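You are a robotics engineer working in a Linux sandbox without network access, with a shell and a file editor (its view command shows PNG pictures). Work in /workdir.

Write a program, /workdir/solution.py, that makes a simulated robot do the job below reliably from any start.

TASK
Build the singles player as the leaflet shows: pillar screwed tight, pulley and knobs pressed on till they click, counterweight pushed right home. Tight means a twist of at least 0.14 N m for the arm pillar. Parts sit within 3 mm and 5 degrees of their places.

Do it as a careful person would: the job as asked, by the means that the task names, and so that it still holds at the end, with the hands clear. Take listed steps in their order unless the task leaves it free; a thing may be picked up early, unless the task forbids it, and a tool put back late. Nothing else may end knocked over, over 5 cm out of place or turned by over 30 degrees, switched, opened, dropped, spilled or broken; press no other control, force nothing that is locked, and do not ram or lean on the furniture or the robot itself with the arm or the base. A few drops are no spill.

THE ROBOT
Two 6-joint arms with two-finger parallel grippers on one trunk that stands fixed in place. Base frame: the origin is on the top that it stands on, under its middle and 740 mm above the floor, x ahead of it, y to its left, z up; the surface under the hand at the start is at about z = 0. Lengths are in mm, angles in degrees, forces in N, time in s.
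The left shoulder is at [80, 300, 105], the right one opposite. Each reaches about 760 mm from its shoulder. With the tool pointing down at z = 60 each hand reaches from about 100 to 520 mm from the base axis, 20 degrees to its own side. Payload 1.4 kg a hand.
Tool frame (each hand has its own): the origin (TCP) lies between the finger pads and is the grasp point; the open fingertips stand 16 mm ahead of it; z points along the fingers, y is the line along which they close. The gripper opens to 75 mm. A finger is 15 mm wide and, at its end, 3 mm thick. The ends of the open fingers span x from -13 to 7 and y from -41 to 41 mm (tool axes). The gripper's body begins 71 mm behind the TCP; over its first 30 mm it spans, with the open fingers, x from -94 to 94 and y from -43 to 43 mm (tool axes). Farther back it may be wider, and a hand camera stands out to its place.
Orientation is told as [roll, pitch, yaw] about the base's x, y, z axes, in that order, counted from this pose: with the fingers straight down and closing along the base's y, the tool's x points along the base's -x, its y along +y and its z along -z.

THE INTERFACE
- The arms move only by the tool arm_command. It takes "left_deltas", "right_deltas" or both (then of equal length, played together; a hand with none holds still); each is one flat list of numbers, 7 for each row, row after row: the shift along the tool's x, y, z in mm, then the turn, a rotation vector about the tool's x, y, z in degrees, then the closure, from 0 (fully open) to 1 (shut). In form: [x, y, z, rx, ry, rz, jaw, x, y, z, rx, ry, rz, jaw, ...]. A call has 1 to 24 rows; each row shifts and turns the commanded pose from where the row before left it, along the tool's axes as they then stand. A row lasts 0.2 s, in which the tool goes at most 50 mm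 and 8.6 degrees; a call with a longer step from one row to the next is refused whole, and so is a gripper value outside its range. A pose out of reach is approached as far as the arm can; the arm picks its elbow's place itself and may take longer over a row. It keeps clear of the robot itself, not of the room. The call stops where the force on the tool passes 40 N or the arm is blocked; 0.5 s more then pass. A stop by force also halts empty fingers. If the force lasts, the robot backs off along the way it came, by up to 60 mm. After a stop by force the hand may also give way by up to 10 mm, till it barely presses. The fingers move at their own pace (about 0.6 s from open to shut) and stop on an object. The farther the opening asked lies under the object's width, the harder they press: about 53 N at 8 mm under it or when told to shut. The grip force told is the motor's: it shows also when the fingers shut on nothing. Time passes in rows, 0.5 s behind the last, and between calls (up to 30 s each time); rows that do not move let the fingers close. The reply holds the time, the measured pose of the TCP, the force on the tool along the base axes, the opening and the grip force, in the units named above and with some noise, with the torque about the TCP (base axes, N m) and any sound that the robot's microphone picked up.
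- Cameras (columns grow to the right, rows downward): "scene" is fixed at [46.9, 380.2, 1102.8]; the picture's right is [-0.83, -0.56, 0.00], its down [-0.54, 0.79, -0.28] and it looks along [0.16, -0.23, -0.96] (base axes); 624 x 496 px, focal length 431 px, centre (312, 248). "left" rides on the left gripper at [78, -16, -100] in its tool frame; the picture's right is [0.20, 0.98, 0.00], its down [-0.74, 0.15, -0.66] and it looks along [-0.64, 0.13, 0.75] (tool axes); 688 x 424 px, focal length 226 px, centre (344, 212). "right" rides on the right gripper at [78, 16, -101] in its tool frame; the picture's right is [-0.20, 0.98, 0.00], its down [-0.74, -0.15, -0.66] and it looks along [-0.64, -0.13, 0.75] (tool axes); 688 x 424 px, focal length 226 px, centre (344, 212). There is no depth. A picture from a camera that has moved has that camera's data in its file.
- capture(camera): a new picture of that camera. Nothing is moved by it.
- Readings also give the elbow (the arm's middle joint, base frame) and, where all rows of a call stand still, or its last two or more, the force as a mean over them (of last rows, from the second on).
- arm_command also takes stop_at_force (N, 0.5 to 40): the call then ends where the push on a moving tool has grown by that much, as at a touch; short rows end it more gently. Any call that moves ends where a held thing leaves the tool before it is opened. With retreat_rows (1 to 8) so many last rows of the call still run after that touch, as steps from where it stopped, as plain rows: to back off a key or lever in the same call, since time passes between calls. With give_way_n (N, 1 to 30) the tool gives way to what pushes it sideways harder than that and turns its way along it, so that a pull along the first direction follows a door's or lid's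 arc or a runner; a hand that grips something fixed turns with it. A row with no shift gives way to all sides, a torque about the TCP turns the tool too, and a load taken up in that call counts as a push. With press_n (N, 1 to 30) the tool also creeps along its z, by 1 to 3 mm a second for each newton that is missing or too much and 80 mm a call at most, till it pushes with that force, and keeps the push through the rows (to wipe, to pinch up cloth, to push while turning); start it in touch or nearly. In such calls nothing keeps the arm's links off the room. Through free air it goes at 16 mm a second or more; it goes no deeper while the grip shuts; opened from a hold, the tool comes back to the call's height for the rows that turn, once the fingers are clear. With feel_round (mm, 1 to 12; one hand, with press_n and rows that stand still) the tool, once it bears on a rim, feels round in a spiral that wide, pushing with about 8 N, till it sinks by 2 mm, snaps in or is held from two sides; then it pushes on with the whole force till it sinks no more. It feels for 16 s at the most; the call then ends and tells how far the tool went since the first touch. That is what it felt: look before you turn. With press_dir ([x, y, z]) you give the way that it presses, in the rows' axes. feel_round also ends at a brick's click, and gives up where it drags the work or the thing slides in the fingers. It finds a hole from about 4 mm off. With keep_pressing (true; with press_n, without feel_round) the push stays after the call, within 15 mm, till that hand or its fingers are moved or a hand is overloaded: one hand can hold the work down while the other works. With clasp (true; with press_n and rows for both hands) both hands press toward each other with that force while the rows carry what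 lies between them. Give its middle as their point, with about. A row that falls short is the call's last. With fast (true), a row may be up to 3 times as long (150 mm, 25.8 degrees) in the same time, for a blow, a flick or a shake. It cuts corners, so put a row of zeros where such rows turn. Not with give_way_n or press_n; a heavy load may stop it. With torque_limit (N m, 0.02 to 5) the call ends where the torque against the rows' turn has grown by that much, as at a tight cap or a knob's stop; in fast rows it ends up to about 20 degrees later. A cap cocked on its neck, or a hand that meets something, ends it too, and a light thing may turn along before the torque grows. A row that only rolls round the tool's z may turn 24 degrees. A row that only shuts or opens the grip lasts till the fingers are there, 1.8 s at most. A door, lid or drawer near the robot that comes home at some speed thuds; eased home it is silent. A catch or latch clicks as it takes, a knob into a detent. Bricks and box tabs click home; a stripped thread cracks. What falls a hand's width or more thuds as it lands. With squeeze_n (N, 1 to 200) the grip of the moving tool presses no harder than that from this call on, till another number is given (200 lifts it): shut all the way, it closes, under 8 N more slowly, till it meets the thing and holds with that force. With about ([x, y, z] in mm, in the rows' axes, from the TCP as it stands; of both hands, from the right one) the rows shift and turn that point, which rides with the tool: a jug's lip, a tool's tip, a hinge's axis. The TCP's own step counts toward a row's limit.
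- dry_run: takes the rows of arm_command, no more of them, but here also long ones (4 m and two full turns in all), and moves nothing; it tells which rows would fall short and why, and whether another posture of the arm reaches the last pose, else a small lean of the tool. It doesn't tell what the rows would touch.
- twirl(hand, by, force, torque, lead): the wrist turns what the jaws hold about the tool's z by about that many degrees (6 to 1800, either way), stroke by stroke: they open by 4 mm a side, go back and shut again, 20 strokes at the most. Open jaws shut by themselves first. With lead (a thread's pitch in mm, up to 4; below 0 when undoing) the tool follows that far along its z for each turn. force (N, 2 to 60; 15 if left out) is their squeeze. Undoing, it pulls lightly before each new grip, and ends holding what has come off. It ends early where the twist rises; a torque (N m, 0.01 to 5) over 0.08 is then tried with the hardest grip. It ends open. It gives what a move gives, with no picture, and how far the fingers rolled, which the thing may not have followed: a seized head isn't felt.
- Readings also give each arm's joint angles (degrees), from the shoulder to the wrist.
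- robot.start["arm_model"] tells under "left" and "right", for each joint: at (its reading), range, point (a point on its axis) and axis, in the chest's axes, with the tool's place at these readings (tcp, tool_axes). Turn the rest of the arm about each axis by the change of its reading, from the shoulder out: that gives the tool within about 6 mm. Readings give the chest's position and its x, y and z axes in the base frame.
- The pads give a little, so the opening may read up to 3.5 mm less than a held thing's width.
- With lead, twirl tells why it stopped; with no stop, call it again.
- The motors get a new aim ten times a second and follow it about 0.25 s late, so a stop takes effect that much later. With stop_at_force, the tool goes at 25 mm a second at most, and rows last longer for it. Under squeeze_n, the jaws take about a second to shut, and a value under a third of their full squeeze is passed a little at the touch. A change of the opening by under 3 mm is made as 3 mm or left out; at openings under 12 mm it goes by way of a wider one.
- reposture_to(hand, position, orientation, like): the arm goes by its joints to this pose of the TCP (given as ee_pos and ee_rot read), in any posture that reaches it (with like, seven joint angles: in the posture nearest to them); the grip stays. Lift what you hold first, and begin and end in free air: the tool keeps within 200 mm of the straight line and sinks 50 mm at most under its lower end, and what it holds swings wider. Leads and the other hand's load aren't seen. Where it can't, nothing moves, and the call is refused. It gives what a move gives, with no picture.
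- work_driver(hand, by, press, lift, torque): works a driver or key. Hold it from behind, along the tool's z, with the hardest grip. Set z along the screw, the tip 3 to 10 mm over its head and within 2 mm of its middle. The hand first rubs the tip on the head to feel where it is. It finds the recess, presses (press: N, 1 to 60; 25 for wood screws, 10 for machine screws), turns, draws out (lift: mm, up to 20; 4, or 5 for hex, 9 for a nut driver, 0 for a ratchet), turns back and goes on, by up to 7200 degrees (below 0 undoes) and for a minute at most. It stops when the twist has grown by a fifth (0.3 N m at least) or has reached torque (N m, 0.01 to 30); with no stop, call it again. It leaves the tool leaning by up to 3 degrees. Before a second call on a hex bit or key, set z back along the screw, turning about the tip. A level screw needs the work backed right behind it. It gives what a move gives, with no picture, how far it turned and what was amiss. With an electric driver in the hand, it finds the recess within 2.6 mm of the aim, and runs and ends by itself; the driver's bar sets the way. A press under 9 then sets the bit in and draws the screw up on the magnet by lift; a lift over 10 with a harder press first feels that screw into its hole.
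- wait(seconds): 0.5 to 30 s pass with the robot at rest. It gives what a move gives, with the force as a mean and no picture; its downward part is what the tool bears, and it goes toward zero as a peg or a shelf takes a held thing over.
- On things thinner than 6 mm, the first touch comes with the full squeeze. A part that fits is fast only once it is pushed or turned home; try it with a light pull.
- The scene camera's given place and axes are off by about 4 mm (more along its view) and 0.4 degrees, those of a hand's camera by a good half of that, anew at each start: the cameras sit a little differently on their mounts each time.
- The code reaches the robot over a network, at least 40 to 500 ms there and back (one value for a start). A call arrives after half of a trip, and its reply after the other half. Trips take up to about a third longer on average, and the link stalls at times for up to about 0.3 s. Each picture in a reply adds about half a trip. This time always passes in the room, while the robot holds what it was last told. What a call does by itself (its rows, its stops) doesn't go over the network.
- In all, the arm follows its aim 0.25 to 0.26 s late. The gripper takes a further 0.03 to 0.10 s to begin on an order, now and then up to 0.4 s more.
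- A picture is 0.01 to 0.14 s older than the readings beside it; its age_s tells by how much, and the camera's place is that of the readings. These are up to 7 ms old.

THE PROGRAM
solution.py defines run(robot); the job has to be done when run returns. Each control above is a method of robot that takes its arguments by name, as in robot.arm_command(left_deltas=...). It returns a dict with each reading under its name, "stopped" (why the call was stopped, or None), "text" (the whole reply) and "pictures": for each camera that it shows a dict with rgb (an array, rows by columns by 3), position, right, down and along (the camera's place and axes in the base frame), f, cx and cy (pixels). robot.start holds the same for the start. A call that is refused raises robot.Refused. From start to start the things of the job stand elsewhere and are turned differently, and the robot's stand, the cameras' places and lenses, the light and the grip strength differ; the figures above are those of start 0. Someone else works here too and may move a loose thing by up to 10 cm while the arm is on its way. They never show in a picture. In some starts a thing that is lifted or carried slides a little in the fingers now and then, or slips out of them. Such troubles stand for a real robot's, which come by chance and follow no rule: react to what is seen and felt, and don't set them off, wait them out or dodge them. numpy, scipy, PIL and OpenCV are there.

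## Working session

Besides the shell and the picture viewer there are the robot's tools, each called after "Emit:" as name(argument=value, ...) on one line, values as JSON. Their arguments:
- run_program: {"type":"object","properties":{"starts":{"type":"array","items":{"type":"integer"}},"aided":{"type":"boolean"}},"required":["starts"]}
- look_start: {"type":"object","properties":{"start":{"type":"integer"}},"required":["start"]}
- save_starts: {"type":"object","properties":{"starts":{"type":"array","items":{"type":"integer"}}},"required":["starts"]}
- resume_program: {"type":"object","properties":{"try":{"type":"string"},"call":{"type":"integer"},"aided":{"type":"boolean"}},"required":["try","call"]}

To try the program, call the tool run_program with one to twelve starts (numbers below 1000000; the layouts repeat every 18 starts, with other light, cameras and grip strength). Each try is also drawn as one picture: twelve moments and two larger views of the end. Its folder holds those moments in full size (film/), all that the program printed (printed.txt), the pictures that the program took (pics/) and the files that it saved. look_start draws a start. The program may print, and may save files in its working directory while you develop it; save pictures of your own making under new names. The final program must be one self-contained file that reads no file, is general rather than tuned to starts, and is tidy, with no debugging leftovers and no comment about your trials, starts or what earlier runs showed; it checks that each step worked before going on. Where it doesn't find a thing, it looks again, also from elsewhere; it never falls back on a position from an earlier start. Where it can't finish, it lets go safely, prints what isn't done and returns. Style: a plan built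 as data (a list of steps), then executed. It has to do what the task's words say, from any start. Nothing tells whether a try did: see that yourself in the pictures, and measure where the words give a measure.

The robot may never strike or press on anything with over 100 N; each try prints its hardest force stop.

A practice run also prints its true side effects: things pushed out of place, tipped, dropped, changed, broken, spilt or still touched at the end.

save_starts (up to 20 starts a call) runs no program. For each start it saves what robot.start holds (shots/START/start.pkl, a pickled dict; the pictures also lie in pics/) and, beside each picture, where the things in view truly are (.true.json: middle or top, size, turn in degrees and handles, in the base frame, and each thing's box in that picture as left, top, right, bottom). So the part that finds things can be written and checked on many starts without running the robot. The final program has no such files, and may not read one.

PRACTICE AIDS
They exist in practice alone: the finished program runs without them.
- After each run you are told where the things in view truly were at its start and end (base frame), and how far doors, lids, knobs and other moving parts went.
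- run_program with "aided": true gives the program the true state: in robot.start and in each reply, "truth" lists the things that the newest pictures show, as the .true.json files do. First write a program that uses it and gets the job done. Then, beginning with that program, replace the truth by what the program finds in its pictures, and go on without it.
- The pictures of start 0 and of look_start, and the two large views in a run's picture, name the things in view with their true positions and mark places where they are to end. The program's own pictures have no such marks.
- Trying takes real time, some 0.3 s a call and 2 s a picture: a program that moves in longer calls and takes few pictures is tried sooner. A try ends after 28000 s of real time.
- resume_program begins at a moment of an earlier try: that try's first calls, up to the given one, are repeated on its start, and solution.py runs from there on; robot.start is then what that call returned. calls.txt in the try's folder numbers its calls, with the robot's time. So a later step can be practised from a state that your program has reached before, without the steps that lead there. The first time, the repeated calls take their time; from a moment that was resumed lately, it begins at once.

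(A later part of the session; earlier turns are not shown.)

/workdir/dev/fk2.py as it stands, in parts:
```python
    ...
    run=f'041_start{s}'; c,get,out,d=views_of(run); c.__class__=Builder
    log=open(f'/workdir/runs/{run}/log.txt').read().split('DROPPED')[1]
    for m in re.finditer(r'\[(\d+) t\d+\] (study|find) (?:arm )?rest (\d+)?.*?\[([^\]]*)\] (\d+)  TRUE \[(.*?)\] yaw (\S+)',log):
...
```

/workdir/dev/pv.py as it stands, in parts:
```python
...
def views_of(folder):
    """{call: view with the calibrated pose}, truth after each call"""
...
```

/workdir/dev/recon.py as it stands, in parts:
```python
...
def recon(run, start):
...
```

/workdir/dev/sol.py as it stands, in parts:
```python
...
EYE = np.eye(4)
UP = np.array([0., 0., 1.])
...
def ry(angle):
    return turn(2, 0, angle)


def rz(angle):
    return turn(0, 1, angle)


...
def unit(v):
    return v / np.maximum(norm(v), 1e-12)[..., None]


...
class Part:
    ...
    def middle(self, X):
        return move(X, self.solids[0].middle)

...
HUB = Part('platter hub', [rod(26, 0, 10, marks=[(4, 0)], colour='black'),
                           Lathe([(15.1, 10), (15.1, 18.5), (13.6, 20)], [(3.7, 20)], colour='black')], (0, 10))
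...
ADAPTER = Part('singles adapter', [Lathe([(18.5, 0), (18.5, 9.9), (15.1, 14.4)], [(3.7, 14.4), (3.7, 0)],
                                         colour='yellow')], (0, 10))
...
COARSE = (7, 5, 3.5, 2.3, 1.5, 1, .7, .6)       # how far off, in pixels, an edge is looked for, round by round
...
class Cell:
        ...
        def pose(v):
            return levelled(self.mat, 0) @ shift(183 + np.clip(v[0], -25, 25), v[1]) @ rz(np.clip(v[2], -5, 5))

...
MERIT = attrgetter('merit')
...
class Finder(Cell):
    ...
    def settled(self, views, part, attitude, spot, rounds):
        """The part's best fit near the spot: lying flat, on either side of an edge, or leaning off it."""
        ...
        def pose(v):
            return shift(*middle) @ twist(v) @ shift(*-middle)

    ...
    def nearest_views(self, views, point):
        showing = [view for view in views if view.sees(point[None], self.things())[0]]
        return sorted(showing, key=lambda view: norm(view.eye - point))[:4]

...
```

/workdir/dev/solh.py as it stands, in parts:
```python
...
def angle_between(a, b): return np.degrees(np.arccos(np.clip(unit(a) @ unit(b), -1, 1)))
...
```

```bash
cd /workdir; export OMP_NUM_THREADS=1 OPENBLAS_NUM_THREADS=1; cat > dev/hb1.py <<'E'
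from recon import *
run, s = sys.argv[1], int(sys.argv[2])
c, get, ns = recon(run, s)
print('plinth', c.plinth[:3, 3], 'mat', c.mat[:3, 3])
ang = lambda X: round(angle_between(X[:3, 2], UP))
def both(views, spot, label):
    F = [c.settled(views, HUB, way, spot, COARSE) for way in (EYE, ry(180))]
    print(label, *[f'{f.merit:.2f} sup {f.support:.2f} tilt {ang(f.pose)} at {HUB.middle(f.pose).round()} |' for f in F])
survey = [n for n in ns[19:] if n < 140]
V = c.views + [get(n) for n in survey]
spot = np.array([181., 326, 15])
both(c.nearest_views(V, spot), spot, 'survey')
for grp in sys.argv[3:]:
    g = [int(x) for x in grp.split(',')]
    both([get(n, 63) for n in g], spot, grp)
if s == 304:
    spot = np.array([333., 454, 34])
    for g in ([253], [261], [265], [273], [277], [261, 265]):
        views = [get(n, 63) for n in g]
        F = [c.settled(views, HUB, rz(yaw) @ ry(90), spot, COARSE) for yaw in range(0, 360, 30)]
        b = max(F, key=MERIT); o = max((f for f in F if f.pose[:3, 2] @ b.pose[:3, 2] < -.8), key=MERIT)
        print(g, *[f'{f.merit:.2f} sup {f.support:.2f} axis {f.pose[:3,2].round(2)} facing {unit(views[-1].eye - spot) @ f.pose[:3,2]:.2f} at {HUB.middle(f.pose).round()}|' for f in (b, o)])
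E
cd dev; (timeout 560 python3 hb1.py 043_start304 304 231 234 231,234 > hb304.txt 2>&1 & timeout 560 python3 hb1.py 042_start268 268 219 395,399,403,407 457 461 457,461 > hb268.txt 2>&1; wait); cat hb304.txt hb268.txt
```

```text
plinth [340.82 261.77  46.  ] mat [354.34 260.43   8.  ]
survey 0.57 sup 0.42 tilt 11 at [184. 328.  10.] | 0.52 sup 0.36 tilt 180 at [184. 328.  15.] |
231 0.43 sup 0.23 tilt 23 at [179. 325.  15.] | 0.59 sup 0.47 tilt 180 at [184. 330.  15.] |
234 0.61 sup 0.46 tilt 10 at [182. 327.   9.] | 0.71 sup 0.60 tilt 180 at [182. 327.  15.] |
231,234 0.57 sup 0.42 tilt 10 at [182. 327.  10.] | 0.53 sup 0.37 tilt 180 at [182. 327.  15.] |
[253] 0.65 sup 0.57 axis [ 0.68 -0.73  0.  ] facing -0.93 at [337. 449.  34.]| 0.60 sup 0.51 axis [-0.67  0.75  0.  ] facing 0.93 at [337. 449.  34.]|
[261] 0.72 sup 0.65 axis [-0.68  0.73  0.  ] facing -0.57 at [337. 452.  34.]| 0.50 sup 0.33 axis [ 0.68 -0.73 -0.  ] facing 0.57 at [337. 452.  34.]|
[265] 0.67 sup 0.60 axis [ 0.68 -0.74  0.  ] facing -0.93 at [336. 452.  34.]| 0.63 sup 0.54 axis [-0.67  0.74  0.  ] facing 0.93 at [336. 451.  34.]|
[273] 0.74 sup 0.68 axis [-0.68  0.73  0.  ] facing -0.56 at [338. 453.  34.]| 0.50 sup 0.33 axis [ 0.68 -0.73 -0.  ] facing 0.56 at [338. 452.  34.]|
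[277] 0.67 sup 0.60 axis [ 0.68 -0.74  0.  ] facing -0.93 at [336. 452.  34.]| 0.63 sup 0.53 axis [-0.67  0.74  0.  ] facing 0.93 at [336. 452.  34.]|
[261, 265] 0.59 sup 0.47 axis [-0.69  0.72  0.  ] facing 0.93 at [337. 451.  34.]| 0.51 sup 0.35 axis [ 0.72 -0.7   0.  ] facing -0.94 at [337. 451.  34.]|
plinth [339.84 261.25  46.  ] mat [353.6  259.36   8.  ]
survey 0.58 sup 0.54 tilt 11 at [182. 326.  10.] | 0.51 sup 0.43 tilt 180 at [182. 326.  15.] |
219 0.62 sup 0.56 tilt 11 at [181. 328.  10.] | 0.55 sup 0.46 tilt 180 at [182. 325.  15.] |
395,399,403,407 0.60 sup 0.52 tilt 11 at [181. 328.  10.] | 0.48 sup 0.37 tilt 180 at [181. 330.  15.] |
457 0.63 sup 0.58 tilt 11 at [181. 328.  10.] | 0.54 sup 0.45 tilt 180 at [183. 326.  15.] |
461 0.68 sup 0.64 tilt 11 at [182. 328.  10.] | 0.55 sup 0.43 tilt 180 at [181. 326.  15.] |
457,461 0.66 sup 0.61 tilt 11 at [181. 328.  10.] | 0.53 sup 0.42 tilt 180 at [182. 327.  15.] |
```

```bash
cd /workdir; export OMP_NUM_THREADS=1 OPENBLAS_NUM_THREADS=1; for r in 020 022 023 024 025 026 027 036; do echo $r $(ls runs/${r}_*/pics/*.png 2>/dev/null | wc -l); done; grep -h "find platter hub" runs/0{25,26,27,36}_*/log.txt | awk '{print $7}' | sort | uniq -c | tr '\n' ';'; echo; grep -h "study hub" runs/0{25,26,27,36}_*/log.txt | cut -c1-170 | head -12; grep -H "find platter hub" runs/0*/log.txt | grep -v -E "\] (0|[0-9]|1[0-9]) +(TRUE|$)" | cut -c1-190 | head -20
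```

```text
020 0
022 1
023 0
024 0
025 1412
026 1520
027 1586
036 1383
      1 0.28;      1 0.29;      1 0.31;      1 0.32;      1 0.33;      1 0.39;      1 0.4;      1 0.41;      1 0.42;      1 0.65;      2 0.67;      1 0.68;      3 0.69;      2 0.7;      2 0.71;      1 0.72;      3 0.73;      2 0.74;      2 0.75;      5 0.76;      2 0.77;      5 0.78;      6 0.79;      2 0.8;      3 0.81;      1 0.82;      5 0.83;      1 0.84;      1 0.85;      1 0.86;      2 0.87;
[162 t345] study hub merit [0.8  0.72] change [-1.   0.6  0.   0.   0.   0. ] at [ 91. 478.   5.] 0  TRUE [92.0, 477.0, 10.0] yaw -178.0 tilt 0
[170 t358] study hub merit [0.74 0.66] change [0.1 1.7 0.  0.  0.  0. ] at [214. 436.  13.] 0  TRUE [214.0, 434.0, 18.0] yaw 106.0 tilt 0
[192 t382] study hub merit [0.82 0.73] change [-0.2  0.4  0.   0.   0.   0. ] at [139. 444.   5.] 0  TRUE [139.0, 441.0, 10.0] yaw 37.0 tilt 0
[169 t278] study hub merit [0.82 0.74] change [-0.5  2.7  0.   0.   0.   0. ] at [251. 388.  13.] 0  TRUE [251.0, 387.0, 18.0] yaw -176.0 tilt 0
[176 t355] study hub merit [0.74 0.7 ] change [ 1.1  0.3 -0.1  0.9 -0.3  0. ] at [183. 327.  10.] 11  TRUE [181.0, 326.0, 15.0] yaw 108.0 tilt 11
[161 t313] study hub merit [0.71 0.61] change [-0.4  2.6  0.   0.   0.   0. ] at [170. 390.  13.] 0  TRUE [169.0, 387.0, 18.0] yaw -38.0 tilt 0
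[207 t375] study hub merit [0.81 0.73] change [-2.1  7.2  0.   0.   0.   0. ] at [214. 374.  13.] 0  TRUE [214.0, 372.0, 18.0] yaw -124.0 tilt 0
[158 t317] study hub merit [0.82 0.73] change [-0.2  1.8  0.   0.   0.   0. ] at [140. 537.   5.] 0  TRUE [140.0, 534.0, 10.0] yaw -26.0 tilt 0
[159 t309] study hub merit [0.85 0.8 ] change [0.5 1.2 0.  0.  0.  0. ] at [148. 539.   5.] 0  TRUE [148.0, 536.0, 10.0] yaw 19.0 tilt 0
[186 t328] study hub merit [0.79 0.71] change [1.1 0.5 0.  0.  0.  0. ] at [  40. -159.    5.] 0  TRUE [40.0, -159.0, 10.0] yaw 174.0 tilt 0
[175 t302] study hub merit [0.82 0.75] change [ 1.8 -0.2  0.   0.   0.   0. ] at [150. 387.   5.] 0  TRUE [148.0, 386.0, 10.0] yaw 161.0 tilt 0
[218 t316] study hub merit [0.82 0.75] change [-0.5  0.6  0.   0.   0.   0. ] at [149. 388.   5.] 0  TRUE [148.0, 386.0, 10.0] yaw 161.0 tilt 0
runs/017_start30/log.txt:[81 t236] find platter hub 32 0.69 [213. 435.  12.] 180  TRUE [214.0, 434.0, 18.0] yaw 106.0 tilt 0
runs/023_start66/log.txt:[178 t388] find platter hub 4 0.41 [345. 217.  70.] 135  TRUE rel[-24.9  -2.1   7. ] yaw 31.0 tilt 60
runs/023_start66/log.txt:[213 t476] find platter hub 14 0.47 [345. 219.  72.] 137  TRUE rel[-24.9  -2.1   7. ] yaw 31.0 tilt 60
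runs/023_start66/log.txt:[261 t634] find platter hub 5 0.5 [344. 218.  69.] 140  TRUE rel[-24.9  -2.1   7. ] yaw 31.0 tilt 60
runs/023_start66/log.txt:[299 t746] find platter hub 14 0.62 [342. 219.  72.] 60  TRUE rel[-24.9  -2.1   7. ] yaw 31.0 tilt 60
runs/027_start147/log.txt:[692 t1308] find platter hub 4 0.33 [168. 103.  61.] 180  TRUE rel[ -0.1   0.4 -10. ] yaw 149.0 tilt 0
runs/027_start147/log.txt:[824 t1595] find platter hub 4 0.41 [162. 177.  78.] 150  TRUE rel[ -0.1   0.4 -10. ] yaw 149.0 tilt 0
```

```bash
cd /workdir/dev; export OMP_NUM_THREADS=1 OPENBLAS_NUM_THREADS=1; cat > hb2.py <<'E'
from pv import *
import re, glob
runs = sorted(f.split('/')[-2] for r in sys.argv[1:] for f in glob.glob(f'/workdir/runs/{r}_*/data.pkl'))
for run in runs:
    try: c, get, out, d = views_of(run)
    except Exception as e: print(run, 'skip', repr(e)[:60]); continue
    c.__class__ = Builder
    log = open(f'/workdir/runs/{run}/log.txt').read()
    first = min(d['cks'])
    for part, word in ((HUB, 'hub'), (ADAPTER, 'adapter')):
        if part not in c.loose: continue
        p = part.middle(c.loose[part]); row = []
        m = re.search(r'\[(\d+) t\d+\] study %s .*? at \[([^\]]*)\]' % word, log)
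        ns = [n for n in sorted(out) if n <= first]
        groups = [(c.nearest_views([get(n) for n in ns[6:]], p), p)]
        if m: groups.append(([get(int(m[1]))], np.array(m[2].split(), float)))
        for views, p in groups:
            a, b = (c.settled(views, part, way, p, COARSE) for way in (EYE, ry(180)))
            row.append(f'up {a.merit:.2f} down {b.merit + .1 * (part is ADAPTER):.2f} d {a.merit - b.merit - .1 * (part is ADAPTER):+.2f} face {np.mean([unit(v.eye - p)[2] for v in views]):.2f}')
        print(run, int(run.split('start')[1]) % 18, word, ' | '.join(row), flush=True)
E
(timeout 570 python3 hb2.py 036 026 > hb2a.txt 2>&1 & timeout 570 python3 hb2.py 027 025 > hb2b.txt 2>&1; wait); cat hb2a.txt hb2b.txt | grep hub; echo; cat hb2a.txt hb2b.txt | grep adapter | awk '{print $9, $18}' | tr '\n' ';'; cat hb2a.txt hb2b.txt | grep -v -E "hub|adapter" | head
```

```text
026_start108 0 hub up 0.00 down -0.03 d +0.03 face nan | up 0.82 down 0.49 d +0.34 face 0.79
026_start112 4 hub up 0.00 down -0.03 d +0.03 face nan | up 0.78 down 0.51 d +0.27 face 0.88
026_start113 5 hub up 0.00 down -0.03 d +0.03 face nan | up 0.77 down 0.48 d +0.29 face 0.78
026_start114 6 hub up 0.00 down -0.03 d +0.03 face nan | up 0.82 down 0.66 d +0.16 face 0.97
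026_start115 7 hub up 0.00 down -0.03 d +0.03 face nan | up 0.76 down 0.46 d +0.30 face 0.79
026_start116 8 hub up 0.00 down -0.03 d +0.03 face nan | up 0.84 down 0.49 d +0.34 face 0.83
026_start117 9 hub up 0.00 down -0.03 d +0.03 face nan | up 0.83 down 0.47 d +0.36 face 0.84
026_start119 11 hub up 0.00 down -0.03 d +0.03 face nan | up 0.79 down 0.46 d +0.33 face 0.77
026_start120 12 hub up 0.00 down -0.03 d +0.03 face nan | up 0.67 down 0.50 d +0.18 face 0.85
026_start122 14 hub up 0.00 down -0.03 d +0.03 face nan | up 0.77 down 0.48 d +0.30 face 0.78
026_start129 3 hub up 0.00 down -0.03 d +0.03 face nan | up 0.79 down 0.44 d +0.35 face 0.83
026_start130 4 hub up 0.00 down -0.03 d +0.03 face nan | up 0.82 down 0.49 d +0.32 face 0.88
036_start162 0 hub up 0.00 down -0.03 d +0.03 face nan | up 0.79 down 0.43 d +0.36 face 0.78
036_start163 1 hub up 0.00 down -0.03 d +0.03 face nan | up 0.76 down 0.50 d +0.27 face 0.83
036_start166 4 hub up 0.00 down -0.03 d +0.03 face nan | up 0.78 down 0.43 d +0.35 face 0.84
036_start168 6 hub up 0.00 down -0.03 d +0.03 face nan | up 0.84 down 0.52 d +0.33 face 0.89
036_start170 8 hub up 0.00 down -0.03 d +0.03 face nan | up 0.82 down 0.48 d +0.34 face 0.84
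036_start172 10 hub up 0.00 down -0.03 d +0.03 face nan | up 0.76 down 0.43 d +0.33 face 0.83
036_start173 11 hub up 0.00 down -0.03 d +0.03 face nan | up 0.79 down 0.47 d +0.33 face 0.79
036_start174 12 hub up 0.00 down -0.03 d +0.03 face nan | up 0.73 down 0.43 d +0.30 face 0.83
036_start175 13 hub up 0.00 down -0.03 d +0.03 face nan | up 0.84 down 0.47 d +0.36 face 0.83
036_start176 14 hub up 0.00 down -0.03 d +0.03 face nan | up 0.75 down 0.45 d +0.30 face 0.79
036_start177 15 hub up 0.00 down -0.03 d +0.03 face nan | up 0.71 down 0.44 d +0.27 face 0.85
036_start219 3 hub up 0.00 down -0.03 d +0.03 face nan | up 0.83 down 0.55 d +0.28 face 0.84
025_start100 10 hub up 0.00 down -0.03 d +0.03 face nan | up 0.80 down 0.45 d +0.35 face 0.83
025_start102 12 hub up 0.00 down -0.03 d +0.03 face nan | up 0.72 down 0.47 d +0.25 face 0.84
025_start103 13 hub up 0.00 down -0.03 d +0.03 face nan | up 0.82 down 0.45 d +0.37 face 0.84
025_start105 15 hub up 0.00 down -0.03 d +0.03 face nan | up 0.82 down 0.45 d +0.37 face 0.84
025_start106 16 hub up -0.03 down -0.03 d +0.00 face nan | up 0.71 down 0.58 d +0.13 face 0.91
025_start107 17 hub up 0.00 down -0.03 d +0.03 face nan | up 0.69 down 0.42 d +0.27 face 0.78
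025_start111 3 hub up 0.00 down -0.03 d +0.03 face nan | up 0.81 down 0.52 d +0.29 face 0.83
025_start90 0 hub up 0.00 down -0.03 d +0.03 face nan | up 0.82 down 0.49 d +0.33 face 0.78
025_start91 1 hub up 0.00 down -0.03 d +0.03 face nan | up 0.85 down 0.49 d +0.36 face 0.84
025_start92 2 hub up 0.00 down -0.03 d +0.03 face nan | up 0.79 down 0.54 d +0.25 face 0.89
025_start94 4 hub up 0.00 down -0.03 d +0.03 face nan | up 0.82 down 0.48 d +0.34 face 0.84
025_start96 6 hub up 0.00 down -0.03 d +0.03 face nan | up 0.81 down 0.53 d +0.27 face 0.96
027_start144 0 hub up 0.00 down -0.03 d +0.03 face nan | up 0.84 down 0.50 d +0.34 face 0.78
027_start145 1 hub up 0.00 down -0.03 d +0.03 face nan | up 0.80 down 0.46 d +0.34 face 0.84
027_start146 2 hub up 0.00 down -0.03 d +0.03 face nan | up -0.01 down -0.02 d +0.01 face 0.89
027_start147 3 hub up 0.00 down -0.03 d +0.03 face nan | up 0.70 down 0.45 d +0.25 face 0.84
027_start148 4 hub up 0.00 down -0.03 d +0.03 face nan | up 0.85 down 0.50 d +0.35 face 0.84
027_start150 6 hub up 0.00 down -0.03 d +0.03 face nan | up 0.82 down 0.53 d +0.29 face 0.93
027_start154 10 hub up 0.00 down -0.03 d +0.03 face nan | up 0.70 down 0.43 d +0.27 face 0.85
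027_start156 12 hub up 0.00 down -0.03 d +0.03 face nan | up 0.76 down 0.45 d +0.32 face 0.83
027_start157 13 hub up 0.00 down -0.03 d +0.03 face nan | up 0.80 down 0.43 d +0.38 face 0.83
027_start158 14 hub up 0.00 down -0.03 d +0.03 face nan | up 0.06 down 0.06 d -0.01 face 0.78
027_start159 15 hub up 0.00 down -0.03 d +0.03 face nan | up 0.78 down 0.46 d +0.32 face 0.83
027_start161 17 hub up 0.00 down -0.03 d +0.03 face nan | up 0.79 down 0.46 d +0.32 face 0.77

+0.03 +0.10;+0.03 -0.01;+0.03 +0.11;+0.03 +0.03;+0.03 +0.24;+0.03 +0.12;+0.03 +0.09;+0.03 +0.11;+0.03 ;+0.03 +0.09;+0.03 +0.11;+0.03 -0.01;+0.03 +0.12;+0.03 +0.09;+0.03 +0.10;+0.03 +0.08;+0.03 +0.10;+0.03 +0.11;+0.03 +0.10;+0.03 +0.12;+0.03 +0.10;+0.03 +0.12;+0.03 +0.10;+0.03 +0.11;+0.03 +0.12;+0.03 +0.13;+0.03 +0.10;+0.03 +0.11;+0.03 +0.11;+0.03 +0.11;+0.03 +0.10;+0.03 +0.10;+0.03 +0.11;+0.03 +0.02;+0.03 +0.11;+0.03 -0.03;+0.03 +0.10;+0.03 +0.10;+0.03 +0.02;+0.03 ;+0.03 +0.09;+0.03 +0.03;+0.03 +0.09;+0.03 +0.13;+0.03 +0.11;+0.03 +0.11;+0.03 +0.11;+0.03 +0.12;
numpy/_core/fromnumeric.py:3860: RuntimeWarning: Mean of empty slice.
  return _methods._mean(a, axis=axis, dtype=dtype,
numpy/_core/_methods.py:144: RuntimeWarning: invalid value encountered in scalar divide
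  ret = ret.dtype.type(ret / rcount)
numpy/_core/fromnumeric.py:3860: RuntimeWarning: Mean of empty slice.
  return _methods._mean(a, axis=axis, dtype=dtype,
numpy/_core/_methods.py:144: RuntimeWarning: invalid value encountered in scalar divide
  ret = ret.dtype.type(ret / rcount)
```

```bash
cd /workdir/dev; export OMP_NUM_THREADS=1 OPENBLAS_NUM_THREADS=1; sed -i 's/p = part.middle(c.loose\[part\]); row = \[\]/p = part.middle(c.loose.pop(part)); row = []/; s/        if m: groups.append.*$//' hb2.py; (timeout 570 python3 hb2.py 036 026 > hb2a.txt 2>&1 & timeout 570 python3 hb2.py 027 025 > hb2b.txt 2>&1; wait); cat hb2a.txt hb2b.txt | grep hub | awk '{print $2, $5, $7, $9}' | sort -n | tr '\n' ';'; echo; cat hb2a.txt hb2b.txt | grep adapter | awk '{print $2, $5, $9}' | sort -n | tr '\n' ';'
```

```text
0 0.68 0.61 +0.07;0 0.75 0.70 +0.06;0 0.77 0.68 +0.08;0 0.79 0.70 +0.09;1 0.71 0.49 +0.22;1 0.77 0.57 +0.19;1 0.82 0.64 +0.18;2 0.60 0.43 +0.16;2 0.69 0.41 +0.28;3 0.72 0.36 +0.36;3 0.78 0.37 +0.40;3 0.81 0.51 +0.30;3 0.81 0.62 +0.19;4 0.67 0.40 +0.27;4 0.70 0.66 +0.05;4 0.72 0.48 +0.24;4 0.72 0.65 +0.07;4 0.76 0.71 +0.05;5 0.69 0.47 +0.22;6 0.62 0.45 +0.17;6 0.66 0.32 +0.34;6 0.66 0.34 +0.32;6 0.68 0.45 +0.23;7 0.64 0.49 +0.15;8 0.70 0.37 +0.32;8 0.73 0.53 +0.20;9 0.70 0.53 +0.17;10 0.61 0.30 +0.31;10 0.67 0.46 +0.21;10 0.81 0.69 +0.12;11 0.70 0.65 +0.05;11 0.85 0.64 +0.21;12 0.61 0.42 +0.19;12 0.63 0.39 +0.24;12 0.67 0.40 +0.26;12 0.74 0.49 +0.25;13 0.70 0.65 +0.05;13 0.71 0.63 +0.08;13 0.75 0.59 +0.16;14 0.72 0.58 +0.14;14 0.73 0.59 +0.13;14 0.75 0.57 +0.19;15 0.65 0.39 +0.26;15 0.65 0.46 +0.19;15 0.78 0.67 +0.11;16 0.67 0.55 +0.13;17 0.55 0.39 +0.16;17 0.69 0.45 +0.24;
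0 0.70 +0.10;0 0.71 +0.08;0 0.73 +0.09;0 0.75 +0.10;1 0.80 +0.07;1 0.86 +0.05;1 0.86 +0.08;2 0.68 +0.05;2 0.85 +0.27;3 0.70 +0.00;3 0.74 +0.05;3 0.82 +0.06;3 0.88 +0.07;4 0.74 +0.01;4 0.74 +0.03;4 0.77 +0.16;4 0.79 +0.04;4 0.83 +0.04;5 0.87 +0.09;6 0.62 +0.05;6 0.65 +0.06;6 0.69 +0.03;6 0.70 +0.08;7 0.63 +0.09;8 0.82 +0.04;8 0.82 +0.05;9 0.75 +0.04;10 0.76 +0.03;10 0.84 +0.02;10 0.85 +0.03;11 0.81 +0.03;11 0.86 +0.03;12 0.64 +0.04;12 0.72 +0.07;12 0.77 +0.17;12 0.81 +0.11;13 0.72 +0.09;13 0.76 +0.08;13 0.88 +0.03;14 0.69 +0.04;14 0.72 +0.02;14 0.75 +0.16;15 0.71 +0.06;15 0.73 +0.04;15 0.75 +0.04;16 0.82 +0.16;17 0.71 +0.02;17 0.75 +0.04;
```

View /workdir/dev/s301.png

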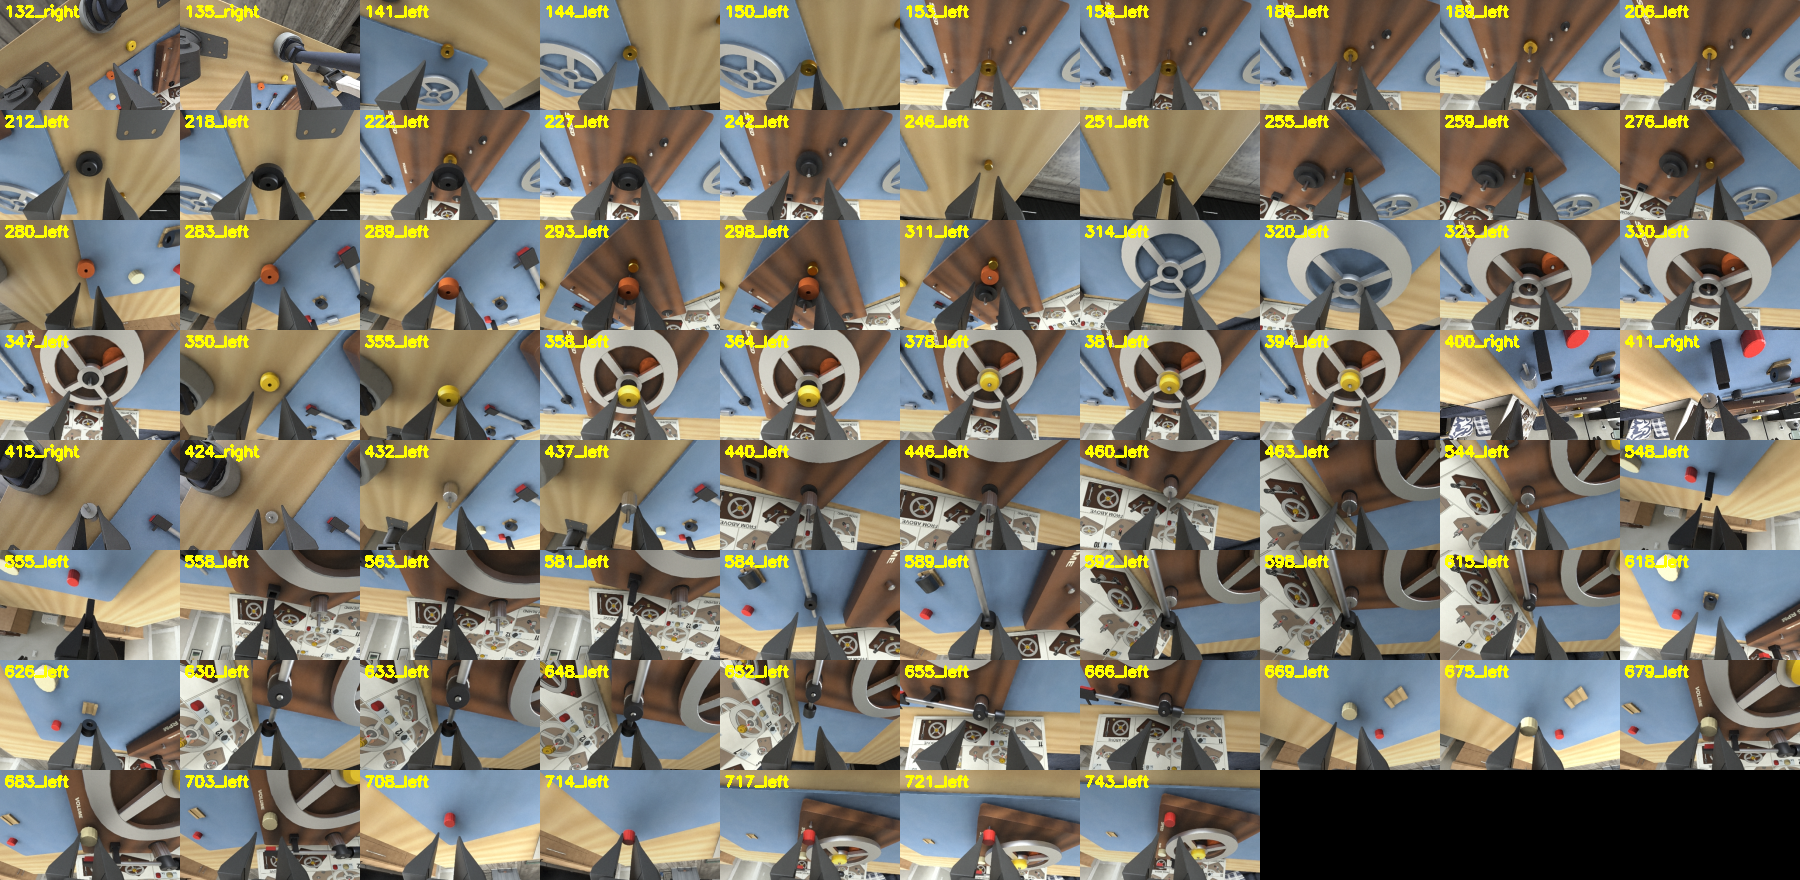

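```bash
cd /workdir; grep -n repost runs/043_start301/calls.txt; grep -h "STOPPED" runs/0{25,26,27,36}_*/log.txt | grep -v torque_limit | cut -c1-160 | head -20; grep -n "unlikeliness" src/*.py dev/log.py
```

```text
137:137 317.7 s reposture_to
300:300 574.5 s reposture_to
524:524 996.5 s reposture_to
   [285] arm_command : stopped in row 13 (left hand): the held thing left the tool; the commanded pose is now the measured one | STOPPED stopped in row 13 (left
   [657] arm_command press_n=8 feel_round=9 : the right tool went since the first touch: [0.1, -0.8, -7.5] | stopped in row 3 (right hand): it sank and bears ag
   [700] arm_command press_n=8 feel_round=9 : the right tool went since the first touch: [3.5, 5.4, -4.7] | stopped in row 3 (right hand): it sank and bears aga
   [125] arm_command : stopped in row 6 (left hand): the held thing left the tool; the commanded pose is now the measured one | STOPPED stopped in row 6 (left h
   [634] arm_command press_n=8 feel_round=9 : the right tool went since the first touch: [0.2, 0.6, -1.1] | heard: snap | stopped in row 3 (right hand): it sank
   [488] arm_command press_n=8 feel_round=9 : the right tool went since the first touch: [1.1, -1.0, -10.3] | stopped in row 3 (right hand): it sank and bears a
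   [631] arm_command press_n=8 feel_round=9 : the left tool went since the first touch: [0.0, 0.5, -1.1] | heard: snap | stopped in row 3 (left hand): it sank a
   [603] arm_command press_n=8 feel_round=9 : the right tool went since the first touch: [-0.9, -1.3, -8.1] | stopped in row 3 (right hand): it sank and bears a
   [643] arm_command press_n=8 feel_round=9 : the right tool went since the first touch: [0.6, -0.8, -8.3] | stopped in row 3 (right hand): it sank and bears ag
   [904] arm_command press_n=8 feel_round=9 : the left tool went since the first touch: [0.3, 0.2, -1.1] | heard: snap | stopped in row 3 (left hand): it sank a
   [662] arm_command press_n=8 feel_round=9 : the right tool went since the first touch: [0.3, 1.4, -8.8] | stopped in row 3 (right hand): it sank and bears aga
   [713] arm_command press_n=8 feel_round=9 : the left tool went since the first touch: [-0.5, 0.5, -1.2] | heard: snap | stopped in row 3 (left hand): it sank 
   [316] arm_command press_n=8 feel_round=9 : the left tool went since the first touch: [-0.3, 0.5, -16.8] | stopped in row 3 (left hand): it sank and bears aga
   [852] arm_command press_n=8 feel_round=9 : the right tool went since the first touch: [-0.5, -0.2, -9.3] | stopped in row 3 (right hand): it sank and bears a
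   [266] arm_command press_n=8 feel_round=9 : the left tool went since the first touch: [0.1, 0.7, -16.7] | stopped in row 3 (left hand): it sank and bears agai
   [624] arm_command press_n=8 feel_round=9 : the right tool went since the first touch: [-0.6, -0.8, -7.6] | stopped in row 3 (right hand): it sank and bears a
   [909] arm_command press_n=8 feel_round=9 : the right tool went since the first touch: [4.6, 8.7, -6.3] | stopped in row 3 (right hand): it sank and bears aga
   [275] arm_command press_n=8 feel_round=9 : the right tool went since the first touch: [0.2, -0.2, -17.0] | stopped in row 3 (right hand): it sank and bears a
   [674] arm_command press_n=8 feel_round=9 : the right tool went since the first touch: [-0.7, -0.7, -7.8] | stopped in row 3 (right hand): it sank and bears a
   [255] arm_command press_n=8 feel_round=9 : the left tool went since the first touch: [0.3, 0.6, -17.1] | stopped in row 3 (left hand): it sank and bears agai
src/f_find.py:147:    def unlikeliness(self, part, X):
src/f_find.py:164:            return Find(self.rated(views, part, seen, screens) - self.unlikeliness(part, Y) - handicap, Y, seen.support)
```

```bash
cd /workdir; cmp solution.py dev/clean_042.py && echo same; wc -l src/*.py; sed -n 120,200p src/f_find.py
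```

```text
same
   277 src/a_geom.py
   151 src/b_kit.py
   213 src/c_sight.py
   318 src/d_arm.py
   300 src/e_cell.py
   264 src/f_find.py
   272 src/g_plan.py
   499 src/h_job.py
  2294 total
                break
            arm, q, worth = offers.pop(np.argmax(gains))
            if self.room(arm, q, obstacles[arm], 45) >= 45 and not arm.cramped(q):
                chosen.append((arm, q))
                lack -= worth
        views = []
        for arm in self.arms:
            for q in sorted((q for own, q in chosen if own is arm), key=lambda q: q[0]):
                self.park(self.other(arm))
                self.travel(arm, q, margin=40)
                views.append(self.look(arm))
        return views

    def refind_plinth(self):
        """Finds the plinth after it has been moved."""
        was = self.plinth
        views = self.survey(move(was, [(x, y, 12) for x in range(-210, 211, 60) for y in range(-180, 181, 60)]))
        rough = self.find_flat(views, PLINTH, GROUND, PLINTH_TOP, (30, 30, 20), heading(was[:, 0]) + np.r_[-60, 0, 60])
        model = PLINTH + placed(self.assembly(), inv(was))
        self.plinth = max((fit(views, model, rough @ rz(yaw), FLAT) for yaw in (0, 180)), key=SUPPORT).pose

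    def rated(self, views, part, seen, screens):
        """A fit's merit, by the part's edges and by its colours."""
        contrasts = [view.contrast(placed(part.solids, seen.pose), screens) for view in views]
        contrasts = [value for value in contrasts if value is not None]
        return .65 * seen.support + .35 * np.mean(contrasts) if contrasts and seen.count >= 40 else 0.

    def unlikeliness(self, part, X):
        """What speaks against a pose: that the part is in something, reaches into the mat or overhangs it too far."""
        dots, middle = dots_of(placed(part.solids, X)), part.middle(X)
        if min(solid.gap(middle) for solid in self.things(part)) < -3:
            return 1.
        low = dots[dots[:, 2] < MAT_TOP - 2]
        amiss = self.on_mat(low).max() if len(low) else -self.on_mat(middle)
        plainer = X[2, 2] < -.5 and part is ADAPTER     # upside down it has fewer edges to show, so it fits too easily
        return .04 * np.clip(amiss - 1, 0, 5) + .03 * (X[2, 2] < .5) + .1 * plainer

    def settled(self, views, part, attitude, spot, rounds):
        """The part's best fit near the spot: lying flat, on either side of an edge, or leaning off it."""
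        X, screens = self.laid(part, attitude, spot), self.things(part)

        def tried(start, spread, handicap=0.):
            seen = fit(views, part.solids, start, spread, None, rounds, screens, .02)
            Y = shift(z=part.lowest(start) - part.lowest(seen.pose)) @ seen.pose
            return Find(self.rated(views, part, seen, screens) - self.unlikeliness(part, Y) - handicap, Y, seen.support)

        floors = np.unique(self.ground(circle(7, 0, 6) + part.middle(X)))
        flat = max((tried(shift(z=floor - part.lowest(X)) @ X, (6, 6, .5, .05, .05, 10)) for floor in floors), key=MERIT)
        leaning = [self.propped(part, Y) for Y in (X, flat.pose)]
        return max([flat, *(tried(Y, (6, 6, 2.5, 6, 6, 10), .03) for Y in leaning if norm(Y[2, :3] - X[2, :3]) > .02)],
                   key=MERIT)

    def perched(self, views, part, X, spread):
        """The part's best fit near X if it rests on other things, at whatever height and slant."""
        things = self.things(part)
        seen = fit(views, part.solids, X, spread, screens=things, swell=.005)
        gap = Obstacles([TABLE, *placed(MAT, self.mat), *things]).room(placed(part.solids, seen.pose), 9, -9)
        return Find((self.rated(views, part, seen, things) - .04) * (abs(gap) < 7), seen.pose, seen.support)

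    @staticmethod
    def by_colour(views, part, X):
        """The pose near X, free in all directions, that matches the part's colours best."""
        solids, middle = placed(part.solids, X), part.middle(X)
        points, colours, weights = samples(solids, np.arange(part.lowest(X) + 2, dots_of(solids)[:, 2].max(), 3))

        def pose(v):
            return shift(*middle) @ twist(v) @ shift(*-middle)

        def score(v):
            pixels = [np.clip(view.pixels(move(pose(v), points)), 0, view.size - 1).round().astype(int) for view in views]
            return sum(LIKENESS[view.names[at[:, 1], at[:, 0]], colours] @ weights for view, at in zip(views, pixels))

        return pose(best_of(score, (0, 0, 15, 0, 0, 0), (25, 25, 15, 12, 12, 30), 14, 300)) @ X

    def nearest_views(self, views, point):
        showing = [view for view in views if view.sees(point[None], self.things())[0]]
        return sorted(showing, key=lambda view: norm(view.eye - point))[:4]

    def find(self, part, views, chart, hint=None):
        """The best of the fits at the places that the chart suggests; the weight is first looked for in its cradle."""
        best, places = Find(0., None, 0.), chart.guesses(part)
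```

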